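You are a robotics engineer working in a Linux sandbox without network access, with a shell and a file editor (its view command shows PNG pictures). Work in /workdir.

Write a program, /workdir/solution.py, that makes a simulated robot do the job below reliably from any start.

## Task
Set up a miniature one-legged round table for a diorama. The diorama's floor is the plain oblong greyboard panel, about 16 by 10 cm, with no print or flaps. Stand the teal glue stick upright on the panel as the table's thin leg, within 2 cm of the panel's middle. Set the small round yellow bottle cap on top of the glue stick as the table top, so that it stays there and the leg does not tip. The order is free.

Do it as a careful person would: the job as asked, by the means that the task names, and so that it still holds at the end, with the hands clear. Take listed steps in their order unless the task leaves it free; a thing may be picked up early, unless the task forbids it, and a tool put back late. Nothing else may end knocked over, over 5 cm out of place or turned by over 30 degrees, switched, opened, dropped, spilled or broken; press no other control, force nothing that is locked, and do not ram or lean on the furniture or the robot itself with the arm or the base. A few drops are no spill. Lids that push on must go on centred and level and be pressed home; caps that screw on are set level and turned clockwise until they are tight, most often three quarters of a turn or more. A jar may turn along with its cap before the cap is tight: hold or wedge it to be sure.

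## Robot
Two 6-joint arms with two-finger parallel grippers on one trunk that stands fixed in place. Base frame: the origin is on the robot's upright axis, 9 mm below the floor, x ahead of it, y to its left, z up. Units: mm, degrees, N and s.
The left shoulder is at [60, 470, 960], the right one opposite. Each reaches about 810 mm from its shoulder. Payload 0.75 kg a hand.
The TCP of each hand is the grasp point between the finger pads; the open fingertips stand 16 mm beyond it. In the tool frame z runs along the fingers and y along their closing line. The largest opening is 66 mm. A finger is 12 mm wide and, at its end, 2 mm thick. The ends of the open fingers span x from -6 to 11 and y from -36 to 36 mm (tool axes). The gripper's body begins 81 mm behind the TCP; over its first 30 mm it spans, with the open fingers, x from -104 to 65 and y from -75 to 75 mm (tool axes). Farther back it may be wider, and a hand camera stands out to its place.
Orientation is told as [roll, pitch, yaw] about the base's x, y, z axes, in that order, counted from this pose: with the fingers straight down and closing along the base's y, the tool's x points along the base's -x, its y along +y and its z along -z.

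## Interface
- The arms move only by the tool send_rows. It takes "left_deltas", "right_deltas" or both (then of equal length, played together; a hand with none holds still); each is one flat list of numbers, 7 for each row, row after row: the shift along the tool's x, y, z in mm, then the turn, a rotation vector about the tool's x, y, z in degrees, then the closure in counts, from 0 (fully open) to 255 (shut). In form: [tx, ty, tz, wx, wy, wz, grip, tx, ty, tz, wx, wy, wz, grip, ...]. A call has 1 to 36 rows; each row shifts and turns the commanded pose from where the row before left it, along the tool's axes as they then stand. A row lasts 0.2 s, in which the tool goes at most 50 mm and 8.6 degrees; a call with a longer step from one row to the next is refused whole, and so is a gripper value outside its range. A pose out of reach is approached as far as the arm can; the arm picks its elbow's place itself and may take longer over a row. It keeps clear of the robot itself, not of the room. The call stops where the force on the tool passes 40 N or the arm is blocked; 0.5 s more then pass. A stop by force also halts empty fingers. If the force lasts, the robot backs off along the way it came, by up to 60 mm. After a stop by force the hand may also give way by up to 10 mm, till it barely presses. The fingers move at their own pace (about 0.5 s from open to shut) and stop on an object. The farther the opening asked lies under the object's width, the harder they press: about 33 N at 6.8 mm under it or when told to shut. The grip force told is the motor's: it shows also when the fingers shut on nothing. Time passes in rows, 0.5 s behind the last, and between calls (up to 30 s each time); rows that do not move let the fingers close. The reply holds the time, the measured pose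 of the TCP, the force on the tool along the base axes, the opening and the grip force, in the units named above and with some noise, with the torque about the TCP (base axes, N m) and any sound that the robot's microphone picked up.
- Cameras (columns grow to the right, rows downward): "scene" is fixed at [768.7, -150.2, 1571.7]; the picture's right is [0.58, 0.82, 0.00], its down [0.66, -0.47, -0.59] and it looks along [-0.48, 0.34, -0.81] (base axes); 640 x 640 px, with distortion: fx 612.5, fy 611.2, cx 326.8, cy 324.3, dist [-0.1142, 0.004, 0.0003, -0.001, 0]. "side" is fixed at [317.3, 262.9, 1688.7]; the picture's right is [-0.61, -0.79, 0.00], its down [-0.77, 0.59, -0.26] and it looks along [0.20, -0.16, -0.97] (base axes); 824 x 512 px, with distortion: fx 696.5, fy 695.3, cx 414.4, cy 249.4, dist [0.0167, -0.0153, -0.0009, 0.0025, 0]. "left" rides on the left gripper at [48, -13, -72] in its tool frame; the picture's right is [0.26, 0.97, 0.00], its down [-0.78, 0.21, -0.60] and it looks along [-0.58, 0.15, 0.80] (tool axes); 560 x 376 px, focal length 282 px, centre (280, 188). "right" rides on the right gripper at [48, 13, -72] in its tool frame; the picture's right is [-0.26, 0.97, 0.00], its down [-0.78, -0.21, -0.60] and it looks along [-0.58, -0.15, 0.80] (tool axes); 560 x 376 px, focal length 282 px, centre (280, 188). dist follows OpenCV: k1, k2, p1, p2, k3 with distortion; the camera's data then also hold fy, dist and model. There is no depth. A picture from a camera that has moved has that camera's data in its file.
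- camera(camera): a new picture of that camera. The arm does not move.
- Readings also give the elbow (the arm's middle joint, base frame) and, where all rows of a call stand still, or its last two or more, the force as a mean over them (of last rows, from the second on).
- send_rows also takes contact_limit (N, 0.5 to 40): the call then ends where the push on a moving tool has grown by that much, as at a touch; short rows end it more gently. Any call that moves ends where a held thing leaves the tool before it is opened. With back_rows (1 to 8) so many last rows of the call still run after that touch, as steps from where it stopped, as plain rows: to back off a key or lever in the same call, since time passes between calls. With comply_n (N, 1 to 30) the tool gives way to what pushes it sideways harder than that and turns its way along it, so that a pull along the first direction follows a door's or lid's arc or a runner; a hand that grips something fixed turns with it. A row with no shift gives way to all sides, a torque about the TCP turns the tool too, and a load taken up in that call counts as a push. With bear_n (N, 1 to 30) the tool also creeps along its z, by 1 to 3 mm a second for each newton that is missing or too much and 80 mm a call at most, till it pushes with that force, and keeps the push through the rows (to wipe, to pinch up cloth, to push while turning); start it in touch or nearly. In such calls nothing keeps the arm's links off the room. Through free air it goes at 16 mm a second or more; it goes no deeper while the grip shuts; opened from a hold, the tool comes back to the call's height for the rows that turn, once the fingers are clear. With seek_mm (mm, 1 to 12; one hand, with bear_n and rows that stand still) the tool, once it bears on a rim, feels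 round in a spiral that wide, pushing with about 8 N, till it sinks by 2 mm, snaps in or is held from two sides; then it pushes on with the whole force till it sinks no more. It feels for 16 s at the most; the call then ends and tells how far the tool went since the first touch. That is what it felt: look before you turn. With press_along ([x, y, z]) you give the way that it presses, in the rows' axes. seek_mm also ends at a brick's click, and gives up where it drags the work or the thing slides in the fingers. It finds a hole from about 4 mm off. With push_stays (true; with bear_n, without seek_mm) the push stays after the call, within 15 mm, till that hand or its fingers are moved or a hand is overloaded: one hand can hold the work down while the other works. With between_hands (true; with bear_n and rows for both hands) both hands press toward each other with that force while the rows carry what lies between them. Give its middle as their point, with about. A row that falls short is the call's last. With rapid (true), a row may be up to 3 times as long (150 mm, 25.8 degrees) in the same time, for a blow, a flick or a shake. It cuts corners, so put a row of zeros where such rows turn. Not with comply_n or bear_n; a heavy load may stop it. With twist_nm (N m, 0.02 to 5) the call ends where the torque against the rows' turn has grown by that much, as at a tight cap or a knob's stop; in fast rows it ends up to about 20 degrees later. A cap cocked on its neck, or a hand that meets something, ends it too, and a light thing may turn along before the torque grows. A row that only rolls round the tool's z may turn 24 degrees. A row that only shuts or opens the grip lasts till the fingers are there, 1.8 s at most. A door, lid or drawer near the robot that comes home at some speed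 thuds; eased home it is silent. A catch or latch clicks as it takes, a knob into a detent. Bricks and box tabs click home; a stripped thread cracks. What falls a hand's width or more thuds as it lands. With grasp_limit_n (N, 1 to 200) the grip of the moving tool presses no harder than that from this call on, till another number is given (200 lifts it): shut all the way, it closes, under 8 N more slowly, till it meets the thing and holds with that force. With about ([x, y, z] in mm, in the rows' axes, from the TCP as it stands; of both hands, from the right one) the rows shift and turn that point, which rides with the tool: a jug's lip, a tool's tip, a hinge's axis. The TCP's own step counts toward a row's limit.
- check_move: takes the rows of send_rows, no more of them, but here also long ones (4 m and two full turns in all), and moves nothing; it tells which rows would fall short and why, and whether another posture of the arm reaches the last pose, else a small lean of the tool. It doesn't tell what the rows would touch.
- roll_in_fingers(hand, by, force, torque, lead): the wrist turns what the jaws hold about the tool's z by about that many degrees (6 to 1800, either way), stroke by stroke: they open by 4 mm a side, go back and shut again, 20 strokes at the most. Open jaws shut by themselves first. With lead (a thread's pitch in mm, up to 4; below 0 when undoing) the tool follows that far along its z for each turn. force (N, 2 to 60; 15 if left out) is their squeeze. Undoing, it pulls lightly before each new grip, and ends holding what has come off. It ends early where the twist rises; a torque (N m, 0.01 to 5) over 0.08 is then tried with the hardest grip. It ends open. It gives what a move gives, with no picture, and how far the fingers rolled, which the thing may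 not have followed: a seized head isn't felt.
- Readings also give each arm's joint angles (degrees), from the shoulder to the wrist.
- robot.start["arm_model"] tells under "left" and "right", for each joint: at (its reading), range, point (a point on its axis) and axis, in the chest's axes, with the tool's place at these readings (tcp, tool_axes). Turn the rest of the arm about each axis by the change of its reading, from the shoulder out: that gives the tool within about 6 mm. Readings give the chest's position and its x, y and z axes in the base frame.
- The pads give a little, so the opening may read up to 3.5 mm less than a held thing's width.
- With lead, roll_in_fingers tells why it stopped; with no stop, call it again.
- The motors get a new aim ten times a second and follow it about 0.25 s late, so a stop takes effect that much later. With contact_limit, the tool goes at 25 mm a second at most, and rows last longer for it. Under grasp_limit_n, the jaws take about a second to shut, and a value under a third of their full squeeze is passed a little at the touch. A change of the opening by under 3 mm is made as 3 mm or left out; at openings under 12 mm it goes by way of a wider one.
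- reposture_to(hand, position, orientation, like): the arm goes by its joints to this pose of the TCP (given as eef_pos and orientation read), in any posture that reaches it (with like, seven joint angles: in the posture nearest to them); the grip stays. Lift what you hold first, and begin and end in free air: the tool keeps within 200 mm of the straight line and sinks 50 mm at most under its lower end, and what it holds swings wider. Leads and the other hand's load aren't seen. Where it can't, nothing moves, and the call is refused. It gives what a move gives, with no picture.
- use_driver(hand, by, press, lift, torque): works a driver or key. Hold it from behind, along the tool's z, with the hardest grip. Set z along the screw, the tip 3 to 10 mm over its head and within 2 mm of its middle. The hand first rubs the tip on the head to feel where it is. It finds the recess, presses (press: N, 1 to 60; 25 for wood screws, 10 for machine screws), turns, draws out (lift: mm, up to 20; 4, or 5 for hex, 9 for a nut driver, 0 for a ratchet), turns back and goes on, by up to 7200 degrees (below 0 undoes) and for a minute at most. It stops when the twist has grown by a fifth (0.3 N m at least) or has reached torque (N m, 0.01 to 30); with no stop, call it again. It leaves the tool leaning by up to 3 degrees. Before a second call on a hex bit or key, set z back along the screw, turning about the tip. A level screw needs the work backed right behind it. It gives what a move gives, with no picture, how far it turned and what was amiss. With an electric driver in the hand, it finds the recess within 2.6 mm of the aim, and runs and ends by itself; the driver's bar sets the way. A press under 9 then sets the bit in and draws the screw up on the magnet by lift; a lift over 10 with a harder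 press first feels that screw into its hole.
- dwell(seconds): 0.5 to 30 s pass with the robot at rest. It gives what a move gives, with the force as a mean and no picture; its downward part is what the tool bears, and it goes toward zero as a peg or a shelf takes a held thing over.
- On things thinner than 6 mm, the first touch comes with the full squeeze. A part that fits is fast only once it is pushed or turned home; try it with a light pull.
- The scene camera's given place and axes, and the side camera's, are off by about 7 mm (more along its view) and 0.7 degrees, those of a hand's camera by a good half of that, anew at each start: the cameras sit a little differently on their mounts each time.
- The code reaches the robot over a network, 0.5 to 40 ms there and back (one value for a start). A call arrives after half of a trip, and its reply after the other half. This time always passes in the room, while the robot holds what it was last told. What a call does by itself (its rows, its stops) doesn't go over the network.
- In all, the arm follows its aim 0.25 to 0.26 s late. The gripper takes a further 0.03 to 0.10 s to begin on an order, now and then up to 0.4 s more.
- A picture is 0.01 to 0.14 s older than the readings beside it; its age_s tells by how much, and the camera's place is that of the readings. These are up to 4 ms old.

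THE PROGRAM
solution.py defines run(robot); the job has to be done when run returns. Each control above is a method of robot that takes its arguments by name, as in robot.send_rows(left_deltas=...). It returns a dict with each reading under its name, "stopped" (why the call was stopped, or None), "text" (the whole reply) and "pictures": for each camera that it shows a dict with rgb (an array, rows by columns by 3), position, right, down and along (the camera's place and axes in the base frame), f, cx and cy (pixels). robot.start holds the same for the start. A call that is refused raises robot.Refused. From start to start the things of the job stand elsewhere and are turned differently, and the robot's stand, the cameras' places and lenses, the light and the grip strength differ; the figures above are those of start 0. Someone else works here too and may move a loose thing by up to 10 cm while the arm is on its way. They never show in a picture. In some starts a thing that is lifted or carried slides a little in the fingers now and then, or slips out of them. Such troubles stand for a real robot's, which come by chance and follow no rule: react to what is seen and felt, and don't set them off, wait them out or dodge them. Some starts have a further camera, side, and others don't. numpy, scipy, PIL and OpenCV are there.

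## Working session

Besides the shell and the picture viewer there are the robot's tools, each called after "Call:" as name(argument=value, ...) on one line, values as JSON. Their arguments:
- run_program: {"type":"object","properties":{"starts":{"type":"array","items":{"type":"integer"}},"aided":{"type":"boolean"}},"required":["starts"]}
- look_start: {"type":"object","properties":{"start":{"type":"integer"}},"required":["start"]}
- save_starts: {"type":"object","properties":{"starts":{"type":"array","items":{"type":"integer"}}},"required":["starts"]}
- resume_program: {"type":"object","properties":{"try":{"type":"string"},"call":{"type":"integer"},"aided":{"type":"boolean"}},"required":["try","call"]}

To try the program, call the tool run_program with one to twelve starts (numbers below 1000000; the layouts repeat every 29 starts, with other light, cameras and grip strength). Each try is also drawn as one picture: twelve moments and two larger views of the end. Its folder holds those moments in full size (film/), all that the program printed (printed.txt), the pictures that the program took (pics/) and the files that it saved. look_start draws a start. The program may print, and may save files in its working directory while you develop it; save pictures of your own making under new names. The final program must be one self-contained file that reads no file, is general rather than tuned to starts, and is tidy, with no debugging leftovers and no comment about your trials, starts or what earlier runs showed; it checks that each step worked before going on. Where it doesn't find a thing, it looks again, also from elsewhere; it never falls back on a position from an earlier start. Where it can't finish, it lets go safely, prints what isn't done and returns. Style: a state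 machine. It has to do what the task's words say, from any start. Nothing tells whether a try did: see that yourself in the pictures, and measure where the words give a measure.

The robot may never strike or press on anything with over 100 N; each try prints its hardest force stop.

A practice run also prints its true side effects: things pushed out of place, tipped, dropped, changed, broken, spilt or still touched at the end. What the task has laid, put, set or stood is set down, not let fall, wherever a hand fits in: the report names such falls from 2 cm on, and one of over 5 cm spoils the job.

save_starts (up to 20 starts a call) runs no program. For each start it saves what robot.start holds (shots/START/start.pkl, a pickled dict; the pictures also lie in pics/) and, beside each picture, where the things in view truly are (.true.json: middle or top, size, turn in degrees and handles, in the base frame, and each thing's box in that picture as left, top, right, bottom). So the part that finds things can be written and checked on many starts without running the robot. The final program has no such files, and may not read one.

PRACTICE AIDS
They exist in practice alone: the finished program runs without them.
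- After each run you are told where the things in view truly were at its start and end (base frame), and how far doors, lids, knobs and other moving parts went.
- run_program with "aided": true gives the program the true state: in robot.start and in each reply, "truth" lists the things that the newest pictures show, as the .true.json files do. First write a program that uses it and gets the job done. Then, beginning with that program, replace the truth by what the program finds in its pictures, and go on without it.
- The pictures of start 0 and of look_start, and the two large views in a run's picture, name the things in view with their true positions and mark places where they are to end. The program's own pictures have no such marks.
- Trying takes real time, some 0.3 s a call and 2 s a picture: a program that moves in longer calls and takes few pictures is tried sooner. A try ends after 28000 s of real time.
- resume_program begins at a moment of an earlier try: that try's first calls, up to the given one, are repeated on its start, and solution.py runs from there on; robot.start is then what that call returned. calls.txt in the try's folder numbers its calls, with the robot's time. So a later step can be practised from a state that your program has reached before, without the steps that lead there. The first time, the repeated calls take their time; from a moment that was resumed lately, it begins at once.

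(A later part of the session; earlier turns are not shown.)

```bash
cd /workdir && cat dev/p2_view.py
```

```text
# ------------------------------------------------------------------ pictures and the bench

def blur(image, sigma):
    return cv2.GaussianBlur(image, (0, 0), sigma)


def disc(radius):
    return cv2.getStructuringElement(cv2.MORPH_ELLIPSE, (2 * radius + 1, 2 * radius + 1))


def sample(image, pixels):
    """The image's values at a two-dimensional array of (column, row) places; 0 outside."""
    return cv2.remap(image, pixels.astype(np.float32), None, cv2.INTER_LINEAR)


def level_grid(low, high, cell, height):
    x, y = np.mgrid[low[0]:high[0]:cell, low[1]:high[1]:cell]
    return np.dstack([x, y, np.full_like(x, height)])


class View:
    """One picture, its colours scaled to the bench's white, and its camera's pose."""

    def __init__(self, name, picture):
        self.name = name
        self.fixed = name not in ("left", "right")
        axes = np.array([picture["right"], picture["down"], picture["along"]], float).T
        self.told = make_pose(picture["position"], Rotation.from_matrix(axes).as_matrix())
        self.pose = self.told
        self.focal = np.array([picture["f"], picture.get("fy", picture["f"])], float)
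        self.centre = np.array([picture["cx"], picture["cy"]], float) - 0.5
        self.distortion = np.array(picture.get("dist", [0] * 5), float)
        rgb = np.asarray(picture["rgb"], np.float32)
        grey = rgb.mean(axis=2)
        self.rgb = rgb / np.median(rgb[grey >= 0.7 * np.percentile(grey, 95)], axis=0).clip(1)
        self.grey = self.rgb.mean(axis=2)
        self.soft = blur(self.rgb, 1.0)
        pale = self.soft.min(axis=2) > np.maximum(0.33, 0.5 * self.soft.max(axis=2))
        self.pale = cv2.erode(pale.astype(np.float32), disc(3))
        red, green, blue = np.moveaxis(self.soft, 2, 0)
        cool = np.minimum(green, blue) * (blue < 1.45 * green)
        teal = cool > 1.3 * red + 0.03
        teal = ndimage.binary_propagation(teal, mask=teal | (cool > 1.15 * red + 0.022) & (red < 0.5))
        yellow = (blue < 0.7 * green - 0.025) & (green > 0.74 * red) & (green < 1.1 * red)
        yellow = ndimage.binary_fill_holes(yellow) & (blue < 0.92 * green)      # with its glare
        dark = (self.soft.max(axis=2) < 0.3) & ~teal & ~yellow
        self.masks = {"teal": np.uint8(teal), "yellow": np.uint8(yellow), "dark": np.uint8(dark)}
        self.outlines = {"teal": self.outline("teal", 0), "yellow": self.outline("yellow", 2)}
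        self.tied = False
        self.info = []  #DBG

    def outline(self, colour, lacking):
        """Exact edge points of one colour's patches, left out where something may hide them."""
        mask = cv2.morphologyEx(self.masks[colour], cv2.MORPH_CLOSE, disc(1))
        contours = cv2.findContours(mask, cv2.RETR_EXTERNAL, cv2.CHAIN_APPROX_NONE)[0]
        points = np.concatenate([[[0, 0]]] + [c[:, 0] for c in contours if len(c) > 12])
        slope_down, slope_right = np.gradient(blur(np.float32(mask), 1.5))
        outward = -unit(np.dstack([slope_right, slope_down])[points[:, 1], points[:, 0]])
        offsets = np.arange(-4, 5.1, 0.5)
        lines = points[:, None] + offsets[:, None] * outward[:, None]
        profile = sample(self.soft[..., lacking].copy(), lines)
        rise = np.maximum(profile[:, 2:] - profile[:, :-2], 0)
        peak = np.maximum(rise - 0.6 * rise.max(axis=1, keepdims=True), 1e-9)
        points = points + outward * (peak @ offsets[1:-1] / peak.sum(axis=1))[:, None]
        hiding = self.masks["yellow"] if self.fixed else self.masks["yellow"] | self.masks["dark"]
        clear = sample(1 - hiding, lines[:, -3:]).all(axis=1)
        return points[clear & (rise.max(axis=1) > 0.02)]

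    def colour_steps(self, points, outward, reach, colour):
        """The one strongest step on each short line that leads out of a colour, where there is one."""
        offsets = np.arange(-reach, reach, 0.5)
        lines = points[:, None] + offsets[:, None] * outward[:, None]
        profile = sample(self.soft, lines) @ [[0.3, 0.5], [0.3, 0.5], [0.6, -1]]    # light, tint
        steps = np.linalg.norm(profile[:, 2:] - profile[:, :-2], axis=2)
        peak = np.maximum(steps - 0.75 * steps.max(axis=1, keepdims=True), 1e-9)
        found = peak @ offsets[1:-1] / peak.sum(axis=1)
        single = peak @ offsets[1:-1] ** 2 / peak.sum(axis=1) - found ** 2 < 1.0
        inside = sample(self.masks[colour], lines - reach * outward[:, None]).any(axis=1)
        clear = self.fixed | sample(1 - self.masks["dark"], lines[:, -3:]).all(axis=1)
        return (points + outward * found[:, None])[single & inside & clear & (steps.max(axis=1) > 0.04)]

    def patches(self, colour):
        """The middle and the area of each patch of one colour."""
        _, _, stats, middles = cv2.connectedComponentsWithStats(self.masks[colour])
        return [(m, area) for m, area in zip(middles[1:], stats[1:, cv2.CC_STAT_AREA]) if area >= 30]

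    def marked(self, colour, points):
        return sample(self.masks[colour], self.project(np.reshape(points, (1, -1, 3))))[0] > 0

    @property
    def eye(self):
        return self.pose[:3, 3]

    def project(self, points):
        local = (points - self.eye) @ self.pose[:3, :3]
        depth = np.maximum(local[..., 2], 1e-3)
        x, y = local[..., 0] / depth, local[..., 1] / depth
        if self.distortion.any():
            k1, k2, p1, p2, k3 = self.distortion
            x, y = np.clip(x, -3, 3), np.clip(y, -3, 3)
            r2 = np.minimum(x * x + y * y, 1.2)
            gain = 1 + r2 * (k1 + r2 * (k2 + r2 * k3))
            x, y = (x * gain + 2 * p1 * x * y + p2 * (r2 + 2 * x * x),
                    y * gain + 2 * p2 * x * y + p1 * (r2 + 2 * y * y))
        return np.clip(np.stack([x, y], axis=-1) * self.focal + self.centre, -9999, 9999)

    def shows(self, points, margin=0):
        pixels = self.project(points)
        return ((pixels >= margin) & (pixels <= np.array(self.grey.shape[::-1]) - 1 - margin)).all(-1)

    def rays(self, pixels):
        """Unit directions in the base frame through these pixels."""
        flat = ((np.asarray(pixels, float) - self.centre) / self.focal).reshape(-1, 1, 2)
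        flat = cv2.undistortPoints(flat, np.eye(3), self.distortion)[:, 0]
        return unit(np.c_[flat, np.ones(len(flat))]) @ self.pose[:3, :3].T

    def at_height(self, pixels, height):
        rays = self.rays(pixels)
        return self.eye + rays * ((height - self.eye[2]) / np.minimum(rays[:, 2:], -0.02))

    def grain(self, points):
        """About how many mm of a level surface one pixel covers at these points."""
        offset = points - self.eye
        slant = np.linalg.norm(offset, axis=-1) / np.maximum(-offset[..., 2], 1)
        return np.abs(offset @ self.pose[:3, 2]) / self.focal[0] * slant ** 0.75

    def bench_points(self, height):
        """A loose raster of the points where this picture may show the bench top."""
        rows, columns = np.nonzero(self.pale[::12, ::12])
        pixels = np.r_[np.c_[columns, rows] * 12, [self.centre]]
        points = self.at_height(pixels, height)
        return points[self.grain(points) < 4.0]

    def speckle(self, grid, cell, contrast=0.025):
        """The fine pattern of the pale surfaces on a level grid, and where it is valid."""
        pixels, grain = self.project(grid), self.grain(grid)
        valid = ((sample(self.pale, pixels) > 0.99) & (grain < 3 * cell)).astype(np.float32)
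        shade = np.log(self.grey + 0.03)
        coarse = np.clip(cell / grain / 1.5 - 0.6, 0, 1).astype(np.float32)
        shade = coarse * sample(blur(shade, 1.2), pixels) + (1 - coarse) * sample(shade, pixels)
        fine, wide = (blur(shade * valid, s) / (blur(valid, s) + 1e-6) for s in (1.0, 4.0))
        return np.tanh((fine - wide) / contrast) * valid, valid


def match_patches(first, second, size, reach):
    """Where patches of one speckle image lie in another: places, shifts and weights."""
    (image, valid), (other, other_valid) = first, second
    other = np.pad(other, reach)
    covered = cv2.blur(valid * cv2.dilate(other_valid, np.ones((reach, reach))), (size, size)) > 0.65
    places, shifts, weights = [], [], []
    for row in range(0, image.shape[0] - size, size // 2):
        for column in range(0, image.shape[1] - size, size // 2):
            if not covered[row + size // 2, column + size // 2]:
                continue
            patch = image[row:row + size, column:column + size]
            window = other[row:row + size + 2 * reach, column:column + size + 2 * reach]
            likeness = cv2.matchTemplate(window, patch, cv2.TM_CCORR_NORMED)
            _, best, _, (c, r) = cv2.minMaxLoc(likeness)
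            if best < 0.45 or min(r, c) == 0 or max(r, c) == 2 * reach:
                continue
            near = likeness[r - 1:r + 2, c - 1:c + 2]
            mixed = (near[0, 2] + near[2, 0] - near[0, 0] - near[2, 2]) / 4
            sharpness = np.array([[2 * best - near[0, 1] - near[2, 1], mixed],
                                  [mixed, 2 * best - near[1, 0] - near[1, 2]]])
            if np.linalg.eigvalsh(sharpness)[0] < 0.02:
                continue
            slope = np.array([near[2, 1] - near[0, 1], near[1, 2] - near[1, 0]]) / 2
            places.append(np.array([row, column]) + ndimage.center_of_mass(patch ** 2))
            shifts.append(np.array([r, c]) - reach + np.linalg.solve(sharpness, slope))
            weights.append(np.linalg.cholesky(sharpness * 25 * best / (1.1 - best)).T)
    return np.reshape(places, (-1, 2)), np.reshape(shifts, (-1, 2)), np.reshape(weights, (-1, 2, 2))


class Tie:
    """Spots of the bench top that two views both show."""

    def __init__(self, view, other, points, other_points, weights):
        self.views = (view, other)
        self.rays = carry(inverse(view.pose), points)
        self.other_rays = carry(inverse(other.pose), other_points)
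        self.weights = weights * (view.eye[2] - points[0, 2])

    def misfit(self, height, pose, other_pose):
        def spots(camera, rays):
            rays = rays @ camera[:3, :3].T
            return camera[:2, 3] + rays[:, :2] * ((height - camera[2, 3]) / rays[:, 2:])
        apart = spots(pose, self.rays) - spots(other_pose, self.other_rays)
        return np.einsum("nij,nj->ni", self.weights, apart / (pose[2, 3] - height))

    def trust(self, misfit):
        return 1 / np.sqrt(1 + (misfit ** 2).sum(axis=1, keepdims=True) / 1.5) ** 1.5

    def agreeing(self, height):
        misfit = self.misfit(height, *(view.pose for view in self.views))
        return int((np.linalg.norm(misfit, axis=1) < 2).sum())


class Expectation:
    """A camera's expected pose: in the base frame, or else as seen from a second view."""

    def __init__(self, views, pose, shift, angle):
        self.views, self.undo = views, inverse(pose)
        self.spread = np.array([[shift] * 3, [angle] * 3])

    def misfit(self, _, pose, origin=np.eye(4)):
        error = self.undo @ inverse(origin) @ pose
        angles = np.degrees(cv2.Rodrigues(error[:3, :3])[0][:, 0])
        return np.array([error[:3, 3], angles]) / self.spread

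    def trust(self, _):
        return 1.0


class Bench:
    """The bench top's height and the true poses of all pictures, adjusted together."""

    ADJUSTED = 20       # so many of the newest views stay free

    def __init__(self, height):
        self.height = height
        self.views, self.links = [], []

    def last_view(self, name):
        return next((view for view in reversed(self.views) if view.name == name), None)

    def add(self, view, step=np.eye(4)):
        """Find a view's true pose; step is its camera's move since its last picture."""
        last, travel = self.last_view(view.name), length(step[:3, 3]) + 3 * length(turn_of(step))
        if last is None:
            spread = (5.0, 0.45) if view.fixed else (7.0, 3.0)
            self.links.append(Expectation((view,), view.told, *spread))
        else:
            spread = (0.02, 0.002) if view.fixed else (0.4 + 0.012 * travel, 0.1 + 0.002 * travel)
            self.links.append(Expectation((view, last), step, *spread))
            view.pose = last.pose @ step
        known = last is not None and last.tied
        others = [] if known and view.fixed else self.partners(view)
        self.views.append(view)
        if others:
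            self.register(view, others, widely=not known or travel > 60)
        view.tied = view.tied or (known and travel < 150)
        return view

    def register(self, view, others, widely):
        free = self.views[-self.ADJUSTED:]
        before = self.height, [other.pose for other in free]
        if widely:
            self.adjust([view], self.rough_ties(view, others[:3]))
        for reach, adjusted in ((7, [view]), (3, free)):
            ties = list(filter(None, (self.tie(view, other, reach) for other in others)))
            self.adjust(adjusted, ties)
        good = [tie for tie in ties if tie.agreeing(self.height) >= max(8, 0.5 * len(tie.rays))]
        view.info = [(self.views.index(t.views[1]), t.agreeing(self.height), len(t.rays)) for t in ties]  #DBG
        self.links += good
        for tie in good:
            tie.views[0].tied = tie.views[1].tied = True
        if not good:
            self.height = before[0]
            for other, pose in zip(free, before[1]):
                other.pose = pose
        elif len(good) < len(ties):
            self.adjust(free)

    def partners(self, view):
        """The earlier views that show this view's part of the bench best, from different places."""
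        points = view.bench_points(self.height)
        if len(points) < 20:
            return []

        def worth(other):
            seen = sample(other.pale, other.project(points[None]))[0]
            return float(np.mean(seen / np.maximum(other.grain(points), 0.8 + view.grain(points) / 2)))
        others = [other for other in self.views if not (view.fixed and other.name == view.name)]
        chosen = []
        for other in sorted([o for o in others if o.tied] or others, key=worth, reverse=True):
            if all(length(other.eye - taken.eye) > 45 for taken in chosen):
                chosen.append(other)
        if chosen and not chosen[0].tied:
            return chosen[:1]
        return chosen[:3] + [other for other in chosen[3:] if other.fixed][:1]

    def matches(self, view, other, cell, size, reach):
        points = view.bench_points(self.height)
        points = points[(view.grain(points) < 3 * cell) & other.shows(points, -30)]
        if len(points) < 20:
            return np.zeros((0, 3)), np.zeros((0, 3)), np.zeros((0, 2, 2))
        margin = (reach + 6) * cell
        grid = level_grid(points.min(0) - margin, points.max(0) + margin, cell, self.height)
        places, shifts, weights = match_patches(
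            view.speckle(grid, cell), other.speckle(grid, cell), size, reach)
        here, there = (grid[0, 0] + np.pad(p * cell, ((0, 0), (0, 1))) for p in (places, places + shifts))
        return here, there, weights / cell

    def tie(self, view, other, reach):
        above = max(view.eye[2], other.eye[2]) - self.height
        here, there, weights = self.matches(view, other, np.clip(above / 220, 0.7, 1.4), 26, reach)
        return Tie(view, other, here, there, weights) if len(here) >= 8 else None

    def rough_ties(self, view, others):
        """Ties from a wide search, cut down to the matches that agree with each other."""
        cell = np.clip((view.eye[2] - self.height) / 160, 1.2, 2.0)
        ties = []
        for other in others:
            here, there, weights = self.matches(view, other, cell, 28, 40)
            if len(here) < 8:
                continue
            _, agree = cv2.estimateAffine2D(here[:, :2].copy(), there[:, :2].copy(),
                                            ransacReprojThreshold=2.5 * cell, maxIters=5000)
            agree = agree[:, 0] > 0
            if agree.sum() >= max(8, 0.2 * len(here)):
                ties.append(Tie(view, other, here[agree], there[agree], weights[agree] / 2))
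        return ties

    def adjust(self, free, trial_ties=()):
        """Gauss-Newton steps on the free views' poses and, if all views are free, the height."""
        slots = {id(view): 6 * index for index, view in enumerate(free)}
        links = [link for link in [*self.links, *trial_ties] if any(id(v) in slots for v in link.views)]

        def nudged(pose, change):
            return make_pose(pose[:3, 3] + change[:3], turn(change[3:]) @ pose[:3, :3])
        for round_ in range(12):
            normal, pull = np.eye(6 * len(free) + 1) * 1e-6, np.zeros(6 * len(free) + 1)
            normal[-1, -1] = 1e-4 if len(free) == len(self.views) else 1e12
            for link in links:
                poses = [view.pose for view in link.views]
                misfit = link.misfit(self.height, *poses)
                trust = 1.0 if len(free) == 1 and round_ == 0 else link.trust(misfit)
                columns, changed = [-1], [link.misfit(self.height + 1e-3, *poses)]
                for index, view in enumerate(link.views):
                    for axis in range(6 * (id(view) in slots)):
                        moved = list(poses)
                        moved[index] = nudged(view.pose, np.eye(6)[axis] * 1e-3)
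                        columns.append(slots[id(view)] + axis)
                        changed.append(link.misfit(self.height, *moved))
                slopes = ((np.array(changed) - misfit) * trust).reshape(len(columns), -1) / 1e-3
                normal[np.ix_(columns, columns)] += slopes @ slopes.T
                pull[columns] -= slopes @ (misfit * trust).ravel()
            change = np.linalg.solve(normal, pull)
            self.height += change[-1]
            for view in free:
                view.pose = nudged(view.pose, change[slots[id(view)]:][:6])
            if np.abs(change).max() < 0.05 and round_ > 0:
                break
```

```bash
cd /workdir && cat dev/p3_things.py dev/p4_panel.py
```

```text
# ------------------------------------------------------------------ the stick and the cap

ROUND = np.array([heading(angle)[:2] for angle in range(0, 360, 8)])
QUARTER_TURN = np.array([[0, -1], [1, 0]])


def across(axis):
    """Two unit vectors at right angles to the axis; the first is level if the axis is."""
    first = unit(np.cross(UP if abs(axis[2]) < 0.7 else [0, 1, 0], axis))
    return np.array([first, np.cross(axis, first)])


def hull_sides(pixels):
    """The corners of the pixels' convex hull, and the steps from each to the next."""
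    corners = pixels[cv2.convexHull(np.float32(pixels), returnPoints=False)[:, 0]]
    return corners, np.roll(corners, -1, axis=0) - corners


def hull_distance(shape, pixels):
    """How far pixels lie outside the convex hull of a shape (below 0: inside)."""
    corners, sides = hull_sides(shape)
    outward = unit(sides) @ QUARTER_TURN
    return (pixels @ outward.T - (corners * outward).sum(axis=1)).max(axis=1)


@dataclass(frozen=True)
class Kind:
    name: str
    colour: str
    colour_from: float  # the colour runs from this part of the height to the top
    rounding: float     # of the top edge
    radius: float       # usual size, the first guess for the measured one
    height: float
    grip_parts: tuple   # where it is gripped, as parts of the height; upright only at the first
    grip_force: float


STICK = Kind("glue stick", "teal", 0.62, 3.0, 12.3, 96.0, (0.71, 0.5, 0.26, 0.86), 24.0)
CAP = Kind("bottle cap", "yellow", 0.0, 1.5, 15.4, 12.5, (0.5,), 18.0)


@dataclass(frozen=True)
class Cylinder:
    kind: Kind
    middle: np.ndarray
    axis: np.ndarray    # from the foot to the top
    radius: float
    height: float
    size_doubt: float = 0.06

    def at(self, part):
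        return self.middle + np.multiply.outer((np.asarray(part) - 0.5) * self.height, self.axis)

    @property
    def foot(self):
        return self.at(0.0)

    @property
    def top(self):
        return self.at(1.0)

    @property
    def tilt(self):
        return float(np.degrees(np.arccos(np.clip(self.axis[2], -1, 1))))

    @property
    def lying(self):
        return self.tilt > 60

    @property
    def lowest(self):
        drop = abs(self.axis[2]) * self.height / 2 + length(self.axis[:2]) * self.radius
        return self.middle[2] - drop

    def moved(self, pose):
        return replace(self, middle=carry(pose, self.middle), axis=pose[:3, :3] @ self.axis)

    def stood_at(self, foot):
        return replace(self, middle=foot + UP * self.height / 2, axis=UP)

    def swung(self, rotation_vector):
        """Turned about the place where it is gripped."""
        pivot, axes = self.at(self.kind.grip_parts[0]), turn(rotation_vector)
        return self.moved(make_pose(pivot - axes @ pivot, axes))

    # ---- how it shows in the pictures

    def pixels_per_mm(self, view):
        return view.focal[0] / max((self.middle - view.eye) @ view.pose[:3, 2], 40.0)

    def silhouette(self, view):
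        """The corners of the whole thing's outline, with a little to spare."""
        rim = ROUND @ across(self.axis) * (self.radius + 3)
        return np.int32(hull_sides(view.project(np.r_[self.at(-0.03) + rim, self.at(1.03) + rim]))[0])

    def circles(self, view):
        """The pixels of circles round the coloured part: at its lower end and its rounded top."""
        ring, edge = ROUND @ across(self.axis), self.kind.rounding
        circles = [(self.at(self.kind.colour_from), 0)] + [
            (self.top - self.axis * edge * (1 - np.sin(angle)), edge * (1 - np.cos(angle)))
            for angle in np.radians([0, 30, 60, 90])]
        return view.project(np.array([middle + ring * (self.radius - less) for middle, less in circles]))

    def seen_from_foot(self, view):
        """Whether the stick's white barrel hides some of its teal end."""
        return self.kind is STICK and (view.eye - self.at(STICK.colour_from)) @ self.axis < 0

    def outline_distance(self, view, pixels):
        """How far pixels lie outside the coloured part."""
        circles = self.circles(view)
        distance = hull_distance(np.concatenate(circles), pixels)
        if self.seen_from_foot(view):
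            return np.maximum(distance, -hull_distance(circles[0], pixels))
        return distance

    def traced(self, view):
        """The strongest steps of colour along where the outline is expected."""
        corners, sides = hull_sides(np.concatenate(self.circles(view)))
        way = np.r_[0, np.cumsum(np.linalg.norm(sides, axis=1) + 1e-6)]
        parts, index = np.modf(np.interp(np.arange(min(way[-1], 999)), way, np.arange(len(way))))
        corners, sides = corners[np.intp(index)], sides[np.intp(index)]
        return view.colour_steps(corners + parts[:, None] * sides, unit(sides) @ QUARTER_TURN,
                                 3 + 1.2 * self.pixels_per_mm(view), self.kind.colour)

    def ring_contrast(self, views):
        """How plainly the thin dark ring shows near the stick's foot."""
        total, spokes = 0.0, ROUND @ across(self.axis) * self.radius
        parts = np.linspace(0.1, 0.3, 15)
        for view in views:
            near_side = spokes[np.argsort(spokes @ (self.middle - view.eye))[:11]]
            points = self.at(np.add.outer([-0.05, 0, 0.05], parts).ravel())[:, None] + near_side
            below, ring, above = np.split(sample(view.soft, view.project(points))[..., 0] + 0.1, 3)
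            white = np.minimum(below, above)
            total += max(np.percentile((1 - ring / white) * (white > 0.4), 30, axis=1).max(), 0)
        return total

    def support(self, view):
        """From -1 (the view shows that it is not there) to 1 (its whole outline is there)."""
        core = self.at(np.linspace(self.kind.colour_from, 1, 5)[1:-1])
        sideways = unit(np.cross(self.axis, self.middle - view.eye)) * self.radius * 0.6
        core = np.concatenate([core, core + sideways, core - sideways])
        if self.seen_from_foot(view):
            core = core + np.cross(self.axis, sideways) * 1.3
        if not view.shows(core).any():
            return 0.0
        hidden = ~view.shows(core, 2) | view.marked("dark", core) | view.marked("yellow", core)
        wrong = ~hidden & ~view.marked(self.kind.colour, core)
        scale = self.pixels_per_mm(view)
        distance = self.outline_distance(view, view.outlines[self.kind.colour])
        around = (5.6 * self.radius + (1 - self.kind.colour_from) * self.height) * scale
        return min((np.abs(distance) < 1 + 0.7 * scale).sum() / around, 1.0) - wrong.mean()

    def evidence(self, views):
        return sum(self.support(view) for view in views)

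    def borne_out(self, views):
        """Whether the views agree on it; a cap has to show clearly in two of them."""
        supports = sorted([0, 0] + [self.support(view) for view in views])
        return sum(supports) > 0.9 and (self.kind is STICK or supports[-2] > 0.35)

    # ---- fitting it to the pictures

    def fit(self, views, shifts, swings, reach, size=0.0):
        """Fit to the outlines within reach mm.

        It may be off by about each of the shifts, each of the swings, and in its size.
        """
        shifts, swings = np.reshape(shifts, (-1, 3)), np.reshape(swings, (-1, 3))

        def changed(amounts):
            growth, shift, swing = np.split(amounts, [2, 2 + len(shifts)])
            radius, height = np.exp(growth * size) * (self.radius, self.height)
            grown = replace(self, radius=radius, height=height)
            shift = shift @ shifts + UP * (self.lowest - grown.lowest)
            return replace(grown, middle=self.middle + shift).swung(swing @ swings)

        def misfit(amounts, chosen):
            body, parts = changed(amounts), [amounts]
            for view, pixels, soft in chosen:
                distance = body.outline_distance(view, pixels)
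                eased = np.sign(distance) * soft * np.sqrt(np.log1p((distance / soft) ** 2))
                parts.append(eased * min(1.0, 6 / np.sqrt(len(pixels))))
            return np.concatenate(parts)

        amounts = np.zeros(2 + len(shifts) + len(swings))
        for near in (reach, reach / 2, 1.0, 0.5):
            body, chosen = changed(amounts), []
            for view in views:
                fine = self.kind is CAP and near < 3
                pixels = body.traced(view) if fine else view.outlines[self.kind.colour]
                limit = 2 + near * body.pixels_per_mm(view)
                pixels = pixels[np.abs(body.outline_distance(view, pixels)) < limit]
                if len(pixels) >= 8 and view.shows(body.top, -150):
                    chosen.append((view, pixels, limit / 5))
            amounts = least_squares(misfit, amounts, args=(chosen,), max_nfev=20, ftol=1e-4).x
        return changed(amounts)

    def fit_resting(self, views, reach=10.0):
        """Fit a thing that stands or lies on a level top."""
        return self.fit(views, 20 * np.eye(3)[:2], [20 * UP] * self.lying, reach, self.size_doubt)

    def fit_perched(self, views):
        """Fit a thing that may sit at any height and tilt."""
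        return self.fit(views, 10 * np.eye(3), 25 * np.eye(3)[:2], 10.0)

    def fit_held(self, views, tool_axes, bumped):
        """Fit a thing that may have slid in the fingers, or pivoted if it was bumped.

        The view of the holding hand comes first and counts most.
        """
        shifts, hinge = (tool_axes * [4, 1, 4]).T, tool_axes[:, 1]
        swings = (tool_axes * [0.2, 1.3, 0.2]).T if self.kind is CAP else []
        options = [(self.fit(views, shifts, swings, 2.5), 0.0), (self.fit(views, shifts, swings, 14.0), 0.08)]
        if bumped:
            options += [(self.swung(hinge * angle).fit(views, shifts, 5 * hinge, 12.0), 0.22)
                        for angle in (-18, 18)]
        merits = [body.evidence(views[:1]) + body.evidence(views[1:]) / 4 - doubt for body, doubt in options]
        dbg('   refit', np.array(merits) * 10)  #DBG
        return options[np.argmax(merits)][0]


def guesses(like, view, level):
    """Ways in which a thing like this one could rest on the bench to give the view's patches."""
    coloured_middle = like.height * (like.kind.colour_from + 1) / 2
    for pixel, area in view.patches(like.kind.colour):
        standing = like.stood_at(view.at_height([pixel], level + coloured_middle)[0] - UP * coloured_middle)
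        if not 0.3 < area / (np.pi * (like.radius * standing.pixels_per_mm(view)) ** 2) < 5:
            continue
        yield [standing]
        spot = view.at_height([pixel], level + like.radius)[0]
        angles = range(0, 360, 10) if like.kind is STICK else range(90, 270, 30)
        yield [replace(like, middle=spot - axis * (coloured_middle - like.height / 2), axis=axis)
               for axis in map(heading, angles)]


def find_cylinder(like, views, level):
    """The best supported resting place of the stick or the cap, or None."""
    def merit(body):
        if body.kind is CAP:
            return body.evidence(views) - 0.15 * len(views) * body.lying
        return body.evidence(views) + 2 * body.ring_contrast(views)

    rough = [max(group, key=merit) for view in views for group in guesses(like, view, level)]
    rough = sorted((body for body in rough if 150 < body.middle[0] < 950), key=merit, reverse=True)
    found = [body.fit_resting(views) for body in rough[:5]]
    found = [body for body in found
             if abs(np.log(body.radius / like.kind.radius)) < 0.2 and body.borne_out(views)]
    return max(found, key=merit, default=None)


# ------------------------------------------------------------------ the panel and the clutter

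WORK_LOW, WORK_HIGH = np.array([240.0, -480.0]), np.array([800.0, 480.0])


@dataclass(frozen=True)
class Panel:
    middle: np.ndarray
    yaw: float
    half: np.ndarray

    THICKNESS = 2.0

    def covers(self, points, margin=0.0):
        offsets = (points - self.middle) @ turn([0, 0, self.yaw])
        return (np.abs(offsets[..., :2]) < self.half + margin).all(axis=-1)


def surface_maps(views, grid, cell, things):
    """Roughness, colour slopes and coverage of the bench top, fused over the views.

    The slopes along x and along y are each given for two tints and the brightness,
    in units of how much the bench's own speckle varies in them.
    """
    total, weights = 0.0, 1e-6
    for view in views:
        pixels, grain = view.project(grid), view.grain(grid)
        light = view.soft.max(axis=2)
        hidden = (light < 0.65 * cv2.dilate(light, disc(5)).clip(0.65)) | view.masks["teal"] | view.masks["yellow"]
        for thing in things:
            cv2.fillConvexPoly(hidden, thing.silhouette(view), 1)
        plain = cv2.erode(1 - hidden, disc(3), borderValue=0)
        valid = np.float32(sample(plain, pixels) * (grain < 4))[..., None]
        colour = np.log(sample(blur(view.rgb, 0.6), pixels) + 0.05) * valid
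        fine, wide = (blur(colour, s) / (blur(valid, s)[..., None] + 1e-6) for s in (0.8, 2.5))
        weight = np.float32(cv2.erode(valid, disc(1)) / np.maximum(grain, 1.2) ** 2)[..., None]
        total = total + weight * np.dstack([(fine - wide).mean(axis=2), *np.gradient(fine, cell, axis=(0, 1))])
        weights = weights + weight
    maps, seen = total / weights, weights > 0.01
    maps = (maps - blur(maps, 3.0)) * seen      # without soft shadows
    rough = np.abs(maps[..., 0])
    usual = maps[seen[..., 0] & (blur(rough, 2.0) < 0.008), 1:].reshape(-1, 3)
    spreads, tints = np.linalg.eigh(usual.T @ usual / (len(usual) + 1))
    slopes = [np.tanh(maps[..., first:first + 3] @ tints / np.sqrt(9 * spreads + 1e-8)) for first in (1, 4)]
    return np.dstack([np.minimum(rough, 0.015), *slopes, seen])


def best_oblong(maps, favour, cell, yaw):
    """The best oblong at this yaw: straight edges, smoother than the bench, no creases or flaps."""
    halves = half_long, half_wide = round(80 / cell), round(46 / cell)
    to_map = turn([0, 0, yaw])[:2, :2]
    corners = np.array(list(itertools.product(*((0, n) for n in maps.shape[:2])))) @ to_map
    pixels = level_grid(corners.min(axis=0), corners.max(axis=0), 1.0, 0)[..., :2] @ to_map[::-1].T
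    rough, seen = (sample(maps[..., index].copy(), pixels) for index in (0, 7))
    slopes = [sample(maps[..., first:first + 3].copy(), pixels) for first in (1, 4)]

    def mean(image, rows, columns):
        return cv2.blur(image, (2 * columns + 1, 2 * rows + 1), borderType=cv2.BORDER_CONSTANT)

    def roughness(rows, columns):
        return np.log((mean(rough, rows, columns) + 3e-4) / (mean(seen, rows, columns) + 0.05))

    lines, folds, edges, surrounds = [], [], [], []
    for axis, half in enumerate(halves):
        slope = slopes[0] * np.float32(to_map[0, axis]) + slopes[1] * np.float32(to_map[1, axis])
        slope = mean(slope, *np.roll([0, halves[1 - axis] - 3], axis))
        lines.append(np.linalg.norm(slope, axis=2))
        folds.append(np.abs(slope[..., 2]).clip(0.15, 0.7) / 0.15)
        edge = np.log(ndimage.maximum_filter1d(lines[axis], 7, axis).clip(0.2))
        edge = np.minimum(edge, edge / 3)
        band = roughness(*np.roll([4, half_wide - 5], axis)).clip(max=np.log(0.008))
        edges += [np.roll(edge, sign * half, axis) for sign in (1, -1)]
        surrounds.append(sum(np.roll(band, sign * (half + 8), axis) for sign in (1, -1)) / 2)
    crease = ndimage.maximum_filter1d(folds[0], 2 * half_long - 19, 0)
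    outer = ndimage.maximum_filter1d(folds[1], 13, 1)
    flaps = np.minimum(*(np.roll(outer, sign * (half_wide + 16), 1) for sign in (1, -1)))
    merit = (np.mean(edges, axis=0) - 0.5 * np.log(crease * flaps) + sample(favour, pixels)
             + np.minimum(*surrounds) - roughness(half_long - 5, half_wide - 5))
    merit[mean(seen, half_long, half_wide) < 0.7] = -9
    best = np.array(np.unravel_index(merit.argmax(), merit.shape))
    sides = []
    for line, middle, half in zip((lines[0][:, best[1]], lines[1][best[0]]), best, halves):
        pairs = middle + np.array([-half, half]) + list(itertools.product(range(-5, 6), repeat=2))
        likeness = line.take(pairs, mode="clip").sum(axis=1) - 0.01 * (pairs @ [-1, 1] - 2 * half) ** 2
        sides.append(pairs[likeness.argmax()])
    middle = to_map @ (corners.min(axis=0) + np.mean(sides, axis=1))
    return float(merit.max()), yaw, middle * cell, np.diff(sides)[:, 0] * cell / 2


def find_panel(views, level, things, last, least_merit):
    """The plain oblong panel, or None; a place near the arms and near its last one is favoured."""
    cell = 2.0
    grid = level_grid(WORK_LOW, WORK_HIGH, cell, level + Panel.THICKNESS / 2)
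    maps = np.float32(surface_maps(views, grid, cell, things))
    favour = np.float32((640 - grid[..., 0]).clip(max=0) / 250)
    if last:
        distance = np.linalg.norm((grid - last.middle)[..., :2], axis=2)
        favour += np.interp(distance, [6, 10, 110, 200], [0.3, 0, 0, -0.3])

    def best_of(yaws):
        return max((best_oblong(maps, favour, cell, yaw) for yaw in yaws), key=itemgetter(0))
    yaw = best_of(range(0, 180, 3))[1]
    merit, yaw, middle, half = best_of(yaw + np.arange(-2, 3))
    dbg('  panel', WORK_LOW + middle, yaw, half * 2, 'true', TRUTH.get('greyboard panel', {}).get('centre'), 'merit %.2f' % merit)  #DBG
    panel = Panel(np.r_[WORK_LOW + middle, level + Panel.THICKNESS], yaw, half)
    if merit < least_merit:
        return None
    return last if last and length((panel.middle - last.middle)[:2]) < 7 else panel


class Clutter:
    """How high things may stand on the bench: the space that no view sees through."""

    CELL = 6.0
    LOW, HIGH = np.array([150.0, -800.0]), np.array([950.0, 800.0])
    TALL = 240.0

    def __init__(self, views, level, panel):
        self.level = level
        self.grid = level_grid(self.LOW, self.HIGH, self.CELL, level)
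        masks = [self.bare_mask(view) for view in views]

        def seen_through(height):
            return sum(sample(mask, view.project(self.grid + UP * height))
                       for view, mask in zip(views, masks))
        self.bare = np.uint8(seen_through(0) > 0)
        self.off_panel = ~panel.covers(self.grid, 22)
        self.off_bench = self.before_front_edge()
        votes = np.cumsum([seen_through(height) for height in np.arange(10, self.TALL, 10)], axis=0)
        heights = 10.0 * (votes < 3).sum(axis=0)
        heights[panel.covers(self.grid, 6) | self.off_bench] = 0
        heights = cv2.morphologyEx(heights, cv2.MORPH_OPEN, disc(1))
        self.heights = np.select([heights < 50, heights > 150], [0, self.TALL], heights)

    @staticmethod
    def bare_mask(view):
        """The pixels that show a wide, pale, unbroken surface."""
        shade = np.log(view.soft + 0.05)
        tinted = np.ptp(shade - np.median(shade[view.pale > 0], axis=0), axis=2) > 0.22
        stepped = cv2.morphologyEx(shade.mean(axis=2), cv2.MORPH_GRADIENT, disc(2)) > 0.13
        bare = cv2.morphologyEx(np.uint8(~tinted & ~stepped & (view.grey > 0.5)), cv2.MORPH_OPEN, disc(8))
        _, labels, stats, _ = cv2.connectedComponentsWithStats(bare)
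        areas = np.r_[0, stats[1:, cv2.CC_STAT_AREA]]
        return np.uint8(areas[labels] > 0.2 * areas.max())

    def before_front_edge(self):
        columns = np.flatnonzero(self.bare.sum(axis=0) >= 0.3 * self.bare.sum(axis=0).max())
        edge = self.grid[self.bare.argmax(axis=0)[columns], columns]
        slope, offset = siegelslopes(edge[:, 0], edge[:, 1])
        return self.grid[..., 0] < offset + slope * self.grid[..., 1] + 10

    def near(self, body, margin):
        offsets = self.grid[:, :, None, :2] - body.at(np.linspace(0.1, 0.9, 7))[:, :2]
        return np.linalg.norm(offsets, axis=-1).min(axis=-1) < body.radius + margin

    def clear_away(self, body):
        """Forget what was seen of the stick or the cap, which are reckoned with as measured."""
        near = self.near(body, 26)
        self.heights[near] = 0
        self.bare[near & ~self.off_bench] = 1

    def vacant(self):
        return cv2.erode(self.bare, disc(5)) & self.off_panel

    def relief(self, bystanders):
        """The heights in the base frame, with these things on the bench."""
        tops = [(2 * body.middle[2] - body.lowest - self.level) * self.near(body, 2) for body in bystanders]
        return self.level + np.max([self.heights, *tops], axis=0)

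    def cells(self, points):
        """The rows and the columns of the cells under these points."""
        cells = np.rint((points[..., :2] - self.LOW) / self.CELL).astype(int)
        cells = cells.clip(0, np.array(self.heights.shape) - 1)
        return cells[..., 0], cells[..., 1]
```

```bash
cd /workdir && cat dev/p5_plan.py; cat dev/ed.py dev/sum.py dev/d.sh
```

```text
# ------------------------------------------------------------------ choosing grips and ways

PAD = np.array([2.5, 0.0, 9.0])     # midway between the fingers' ends, in the tool frame
FINGER_PLAY = 18.0                  # how much wider than a thing the fingers open around it
SPINS = np.array([turn([0, 0, spin]) for spin in range(0, 360, 10)])


def hand_points(gap):
    """Points all over the fingers (their ends first), the gripper and the wrist."""
    fingers = [(PAD[0] + x * (6 + 14 * up), y * (gap / 2 + outer * (3 + 39 * up)), TIP_BEYOND_TCP - 97 * up)
               for up in np.linspace(0, 1, 7) for x in (-1, 1) for y in (-1, 1) for outer in (0, 1)]
    slices = ((-81, -104, 65, 75), (-111, -104, 65, 75), (-145, -104, 45, 45), (-180, -40, 40, 40),
              (-215, -40, 40, 40))
    return np.array(fingers + [
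        (x, y, z) for z, back, front, half in slices
        for x in np.linspace(back, front, (front - back) // 28 + 1)
        for y in np.linspace(-half, half, half // 14 + 1)])


def hand_turns(axis, held_axis):
    """Tool axes, all round, that give a thing held along held_axis this axis in the room."""
    side = unit(np.cross(held_axis, [0, 1, 0]))
    grip = np.stack([np.cross(side, held_axis), side, held_axis], axis=-2)
    return np.array([*across(axis), axis]).T @ SPINS @ grip[..., None, :, :]


def grip_pose(thing, part, axes):
    """The tool's pose on a resting thing, the fingertips just clear of what it rests on."""
    position = thing.at(part) - axes @ PAD
    tips = (position[..., 2] + axes[..., 2, :] @ [PAD[0], 0, TIP_BEYOND_TCP]
            - np.abs(axes[..., 2, :2]) @ [6, thing.radius + FINGER_PLAY / 2 + 2])
    position[..., 2] += np.maximum(thing.lowest + 2.5 - tips, 0)
    return make_pose(position, axes)


def backed_off(pose, rise):
    """The pose drawn back along the fingers until it is about so much higher."""
    shift = -pose[..., :3, 2] * rise / np.maximum(-pose[..., 2:3, 2], 0.75)
    shift[..., 2] = rise
    return shifted(pose, shift)


def excess(*amounts):
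    return (np.maximum(amounts, 0) ** 2).sum(axis=0)


@dataclass(frozen=True)
class Errand:
    """One pick and place."""
    arm: Arm
    thing: Cylinder
    part: float         # of the thing's height, where it is gripped
    axes: np.ndarray    # of the tool at the pick
    goal: Cylinder
    final: bool         # False: the thing is only put where it can be taken better
    cost: float


class Planner:
    """Weighs hand poses by reach, by the camera's view and by room to the other things."""

    HOVER = 70.0
    DETOUR_COST = 4.0
    SLANTS = np.array([turn([0, slant, 0]) @ -UP for slant in np.arange(-150, 151, 7.5)])

    def __init__(self, arms, clutter, bystanders, failures):
        self.arms, self.clutter, self.failures = arms, clutter, failures
        relief = clutter.relief(bystanders)
        self.wide_tops = cv2.dilate(relief, disc(7))
        self.shells = [(cv2.erode(relief, disc(2)), 25.0), (relief, 10.0), (cv2.dilate(relief, disc(2)), 5.0),
                       (cv2.dilate(relief, disc(4)) + 5, 1.5), (self.wide_tops + 10, 0.7)]
        self.points = hand_points(48.0)

    @staticmethod
    def arm_points(arm, poses, tool_points):
        """The hand's and the forearm's points; all but the fingertips with room to spare below."""
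        elbow, wrist, forearm = arm.kinematics.links(arm.kinematics.joints(poses))
        line, side = np.linspace(wrist, elbow, 10, axis=1) - UP * 50, 20 * forearm[:, None, :, 1]
        hand = tool_points @ poses[:, :3, :3].swapaxes(1, 2) + poses[:, None, :3, 3]
        hand[..., 2] -= (-0.25 * tool_points[:, 2]).clip(0, 15)
        return np.concatenate([hand, line + side, line - side], axis=1)

    @staticmethod
    def strain(arm, poses):
        joints = arm.joints_for(poses)
        _, _, bend, roll, pitch, spin = joints.T
        strain = excess((60 - bend) / 15, (32 - pitch) / 12, (abs(roll) - 30) / 45, abs(spin) / 220)
        return np.where(arm.kinematics.spare(joints) < 7, np.inf, strain)

    def costs(self, arm, poses):
        costs = self.strain(arm, poses) + 0.3 * self.strain(arm, backed_off(poses, self.HOVER))
        costs[poses[:, 2, 2] > -0.3] = np.inf
        able = costs < np.inf
        if able.any():
            costs[able] += self.hindrance(arm, poses[able])
        return costs

    def hindrance(self, arm, poses):
        points = self.arm_points(arm, poses, self.points)
        body_room = points[:, np.flatnonzero(self.points[:, 2] < -80), 2].min(axis=1) - self.clutter.level
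        other = next(other for other in self.arms if other is not arm)
        hand_room = np.linalg.norm(points - carry(other.pose, [0, 0, -80]), axis=2).min(axis=1)
        gaze = np.degrees(np.arccos(-(poses @ arm.mount)[:, 2, 2].clip(-1, 1)))
        costs = 1 + poses[:, 2, 2] + excess((11 - body_room) / 4, (200 - hand_room) / 25,
                                            (gaze - 45) / 28, abs(poses[:, 2, 1]) / 0.16)
        cells = self.clutter.cells(points)
        for shell, weight in self.shells:
            depths = (shell[cells] - points[..., 2]) * (shell[cells] > self.clutter.level + 11)
            costs += weight * np.sqrt(np.sqrt(((depths / 20).clip(0, 1) ** 4).sum(axis=1)))
        for failed in self.failures:
            alike = (failed.axes * poses[:, :3, :3]).sum(axis=(1, 2)) > 2.85
            costs += 1.5 * alike * (failed.arm is arm)
        return costs

    def grips(self, thing):
        """For each arm, place on the thing and slant in the fingers: the least cost and its axes."""
        axes = hand_turns(thing.axis, self.SLANTS)
        level = (np.abs(axes[..., 2, 1]) < 0.2) & (axes[..., 2, 2] < 0)
        parts = thing.kind.grip_parts
        costs = np.full((len(parts), len(self.arms), *level.shape), np.inf)
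        for table, part in zip(costs, parts if thing.lying else parts[:1]):
            table[:, level] = [self.costs(arm, grip_pose(thing, part, axes[level])) for arm in self.arms]
        best_axes = axes[np.arange(len(axes)), costs.argmin(axis=-1)]
        return costs.min(axis=-1).ravel(), best_axes.reshape(-1, 3, 3)

    def resting_places(self, thing):
        """Ways to put the thing down on bare bench in front of the robot."""
        free = self.clutter.vacant() & (self.wide_tops == self.clutter.level)
        axes = [heading(angle) for angle in range(0, 360, 30)] if thing.kind is STICK and thing.lying else []
        for x, y, axis in itertools.product(range(380, 600, 40), range(-320, 321, 40), [UP] + axes):
            place = replace(thing, middle=np.array([x, y, 0.0]), axis=axis)
            if free[self.clutter.cells(place.at([0.1, 0.5, 0.9]))].all():
                yield replace(place, middle=place.middle + UP * (self.clutter.level - place.lowest))

    def plan(self, thing, goal):
        """The errand that takes a thing to its goal or toward it; with no goal, out of the way."""
        here, axes = self.grips(thing)
        there = self.grips(goal)[0] if goal else here + np.inf
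        targets, costs = [goal], (here + there)[None]
        stops = list(self.resting_places(thing)) if costs.min() > self.DETOUR_COST + 1 else []
        if stops:
            table = np.array([self.grips(stop)[0] + length(stop.middle - thing.middle) / 1000 for stop in stops])
            rest = (table + there).min(axis=1, keepdims=True) if goal else 0.0
            by_second_stop = (table + rest).min(axis=0) + 2 * self.DETOUR_COST
            rest = np.minimum(rest, (table + by_second_stop).min(axis=1, keepdims=True))
            targets, costs = targets + stops, np.r_[costs, here + table + self.DETOUR_COST + rest]
        target, grip = np.unravel_index(costs.argmin(), costs.shape)
        part, arm, _ = list(itertools.product(thing.kind.grip_parts, self.arms, self.SLANTS))[grip]
        dbg('  direct', costs[0].min(), len(stops))  #DBG
        dbg('  plan', thing.kind.name, costs.min(), arm.side, '%g@%g' % (grip % len(self.SLANTS) * 7.5 - 150, part), here[grip], 'to', targets[target] and (targets[target].middle.round().tolist(), round(bearing(targets[target].axis))), target == 0)  #DBG
        return Errand(arm, thing, part, axes[grip], targets[target], target == 0, costs.min())

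    def place_pose(self, arm, held, goal):
        """The cost of the best tool pose that brings a held thing to its goal, and that pose."""
        axes = hand_turns(goal.axis, held.axis)
        poses = make_pose(goal.middle - axes @ held.middle, axes)
        costs = self.costs(arm, poses) + np.abs(arm.joints_for(poses) - arm.joints)[:, 5] / 300
        return costs.min(), poses[costs.argmin()]

    def parking_place(self, arm, held):
        """The handiest place on the bench for a held thing, or None."""
        thing = held.moved(arm.pose)
        options = [(self.place_pose(arm, held, place)[0] + length(place.middle - thing.middle) / 100, place)
                   for place in self.resting_places(thing)]
        return min([(np.inf, None), *options], key=itemgetter(0))[1]

    def route(self, arm, goal, held=None):
        """Poses from the hand to the goal, raised over whatever stands in between."""
        points = hand_points(arm.gap)
        if held:
            rim = held.radius * ROUND[::9] @ across(held.axis)
            points = np.r_[points, held.foot + rim, held.middle + rim, held.top + rim]
        way = np.array(arm.sweep_to(goal))
        places = self.arm_points(arm, way, points)
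        lifts = (self.wide_tops[self.clutter.cells(places)] + 25 - places[..., 2]).max(axis=1).clip(0)
        lifts = np.minimum(np.maximum.accumulate(lifts), np.maximum.accumulate(lifts[::-1])[::-1])
        dbg('   route lift', lifts.max(), lifts[0], lifts[-1])  #DBG
        return [arm.kinematics.within_reach(pose) for pose in shifted(way, np.outer(lifts, UP))] + [goal]


def sub(f,a,b):
    f='/workdir/dev/'+f if not f.startswith('/') else f
    import glob; f=glob.glob(f+'*')[0] if not f.endswith('.py') else f
    s=open(f).read(); assert s.count(a)==1,(f,a,s.count(a)); open(f,'w').write(s.replace(a,b))
import sys,glob,re,pickle,numpy as np
for d in sorted(glob.glob('/workdir/runs/%s*'%sys.argv[1])):
    try: T=open(d+'/debug.txt').read().split('\n')
    except OSError: continue
    o=[]
    for l in T:
        w=l.split()
        if not w: continue
        l=re.sub(r'\.0\b','',l).replace(', ',' ')
        if w[0]=='plan': m=re.match(r'\s*plan \w+ (\w+) (\S+) (\w+) (\S+).* (\w+)$',l); o.append(f"\n    {m[1]} {m[3][0]}{m[4]} c{m[2]}{'' if m[5]=='True' else ' relay'}:")
        elif w[0]=='panel': o.append('p'+w[-1])
        elif w[0]=='held': m=re.search(r'tilt (\S+) \[(\S*?)[ \]].*?(?:true tilt (\d+).*)?$',l); o.append(f"t{m[1]}/{m[3] or ''}({m[2]})")
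        elif w[0]=='gripped': o.append('G'+w[1])
        elif w[0]=='set': o.append(l.strip())
        elif w[0]=='tap': m=re.search(r'(\[.*?\]) purchase (\S+) q \[\S+ \S+ (\S+)',l); o.append(f"TAP{m[1]}g{m[2]}b{m[3]}")
        elif w[0] in('RECOVER','GIVE_UP','STOP','REFUSED'): o.append(w[0])
        elif w[0]=='view' and w[3]=='False' and int(w[1])>3: o.append('untied'+w[1])
        elif w[0]=='verdict': v=l
    print(d.split('/')[-1],' '.join(o),v)
# usage: d.sh run 'regex' [sed range]
grep -E "$2" /workdir/runs/$1/debug.txt | sed -n "${3:-1,\$}p" | sed 's/\.0\b//g; s/, / /g; s/^  */ /'
```

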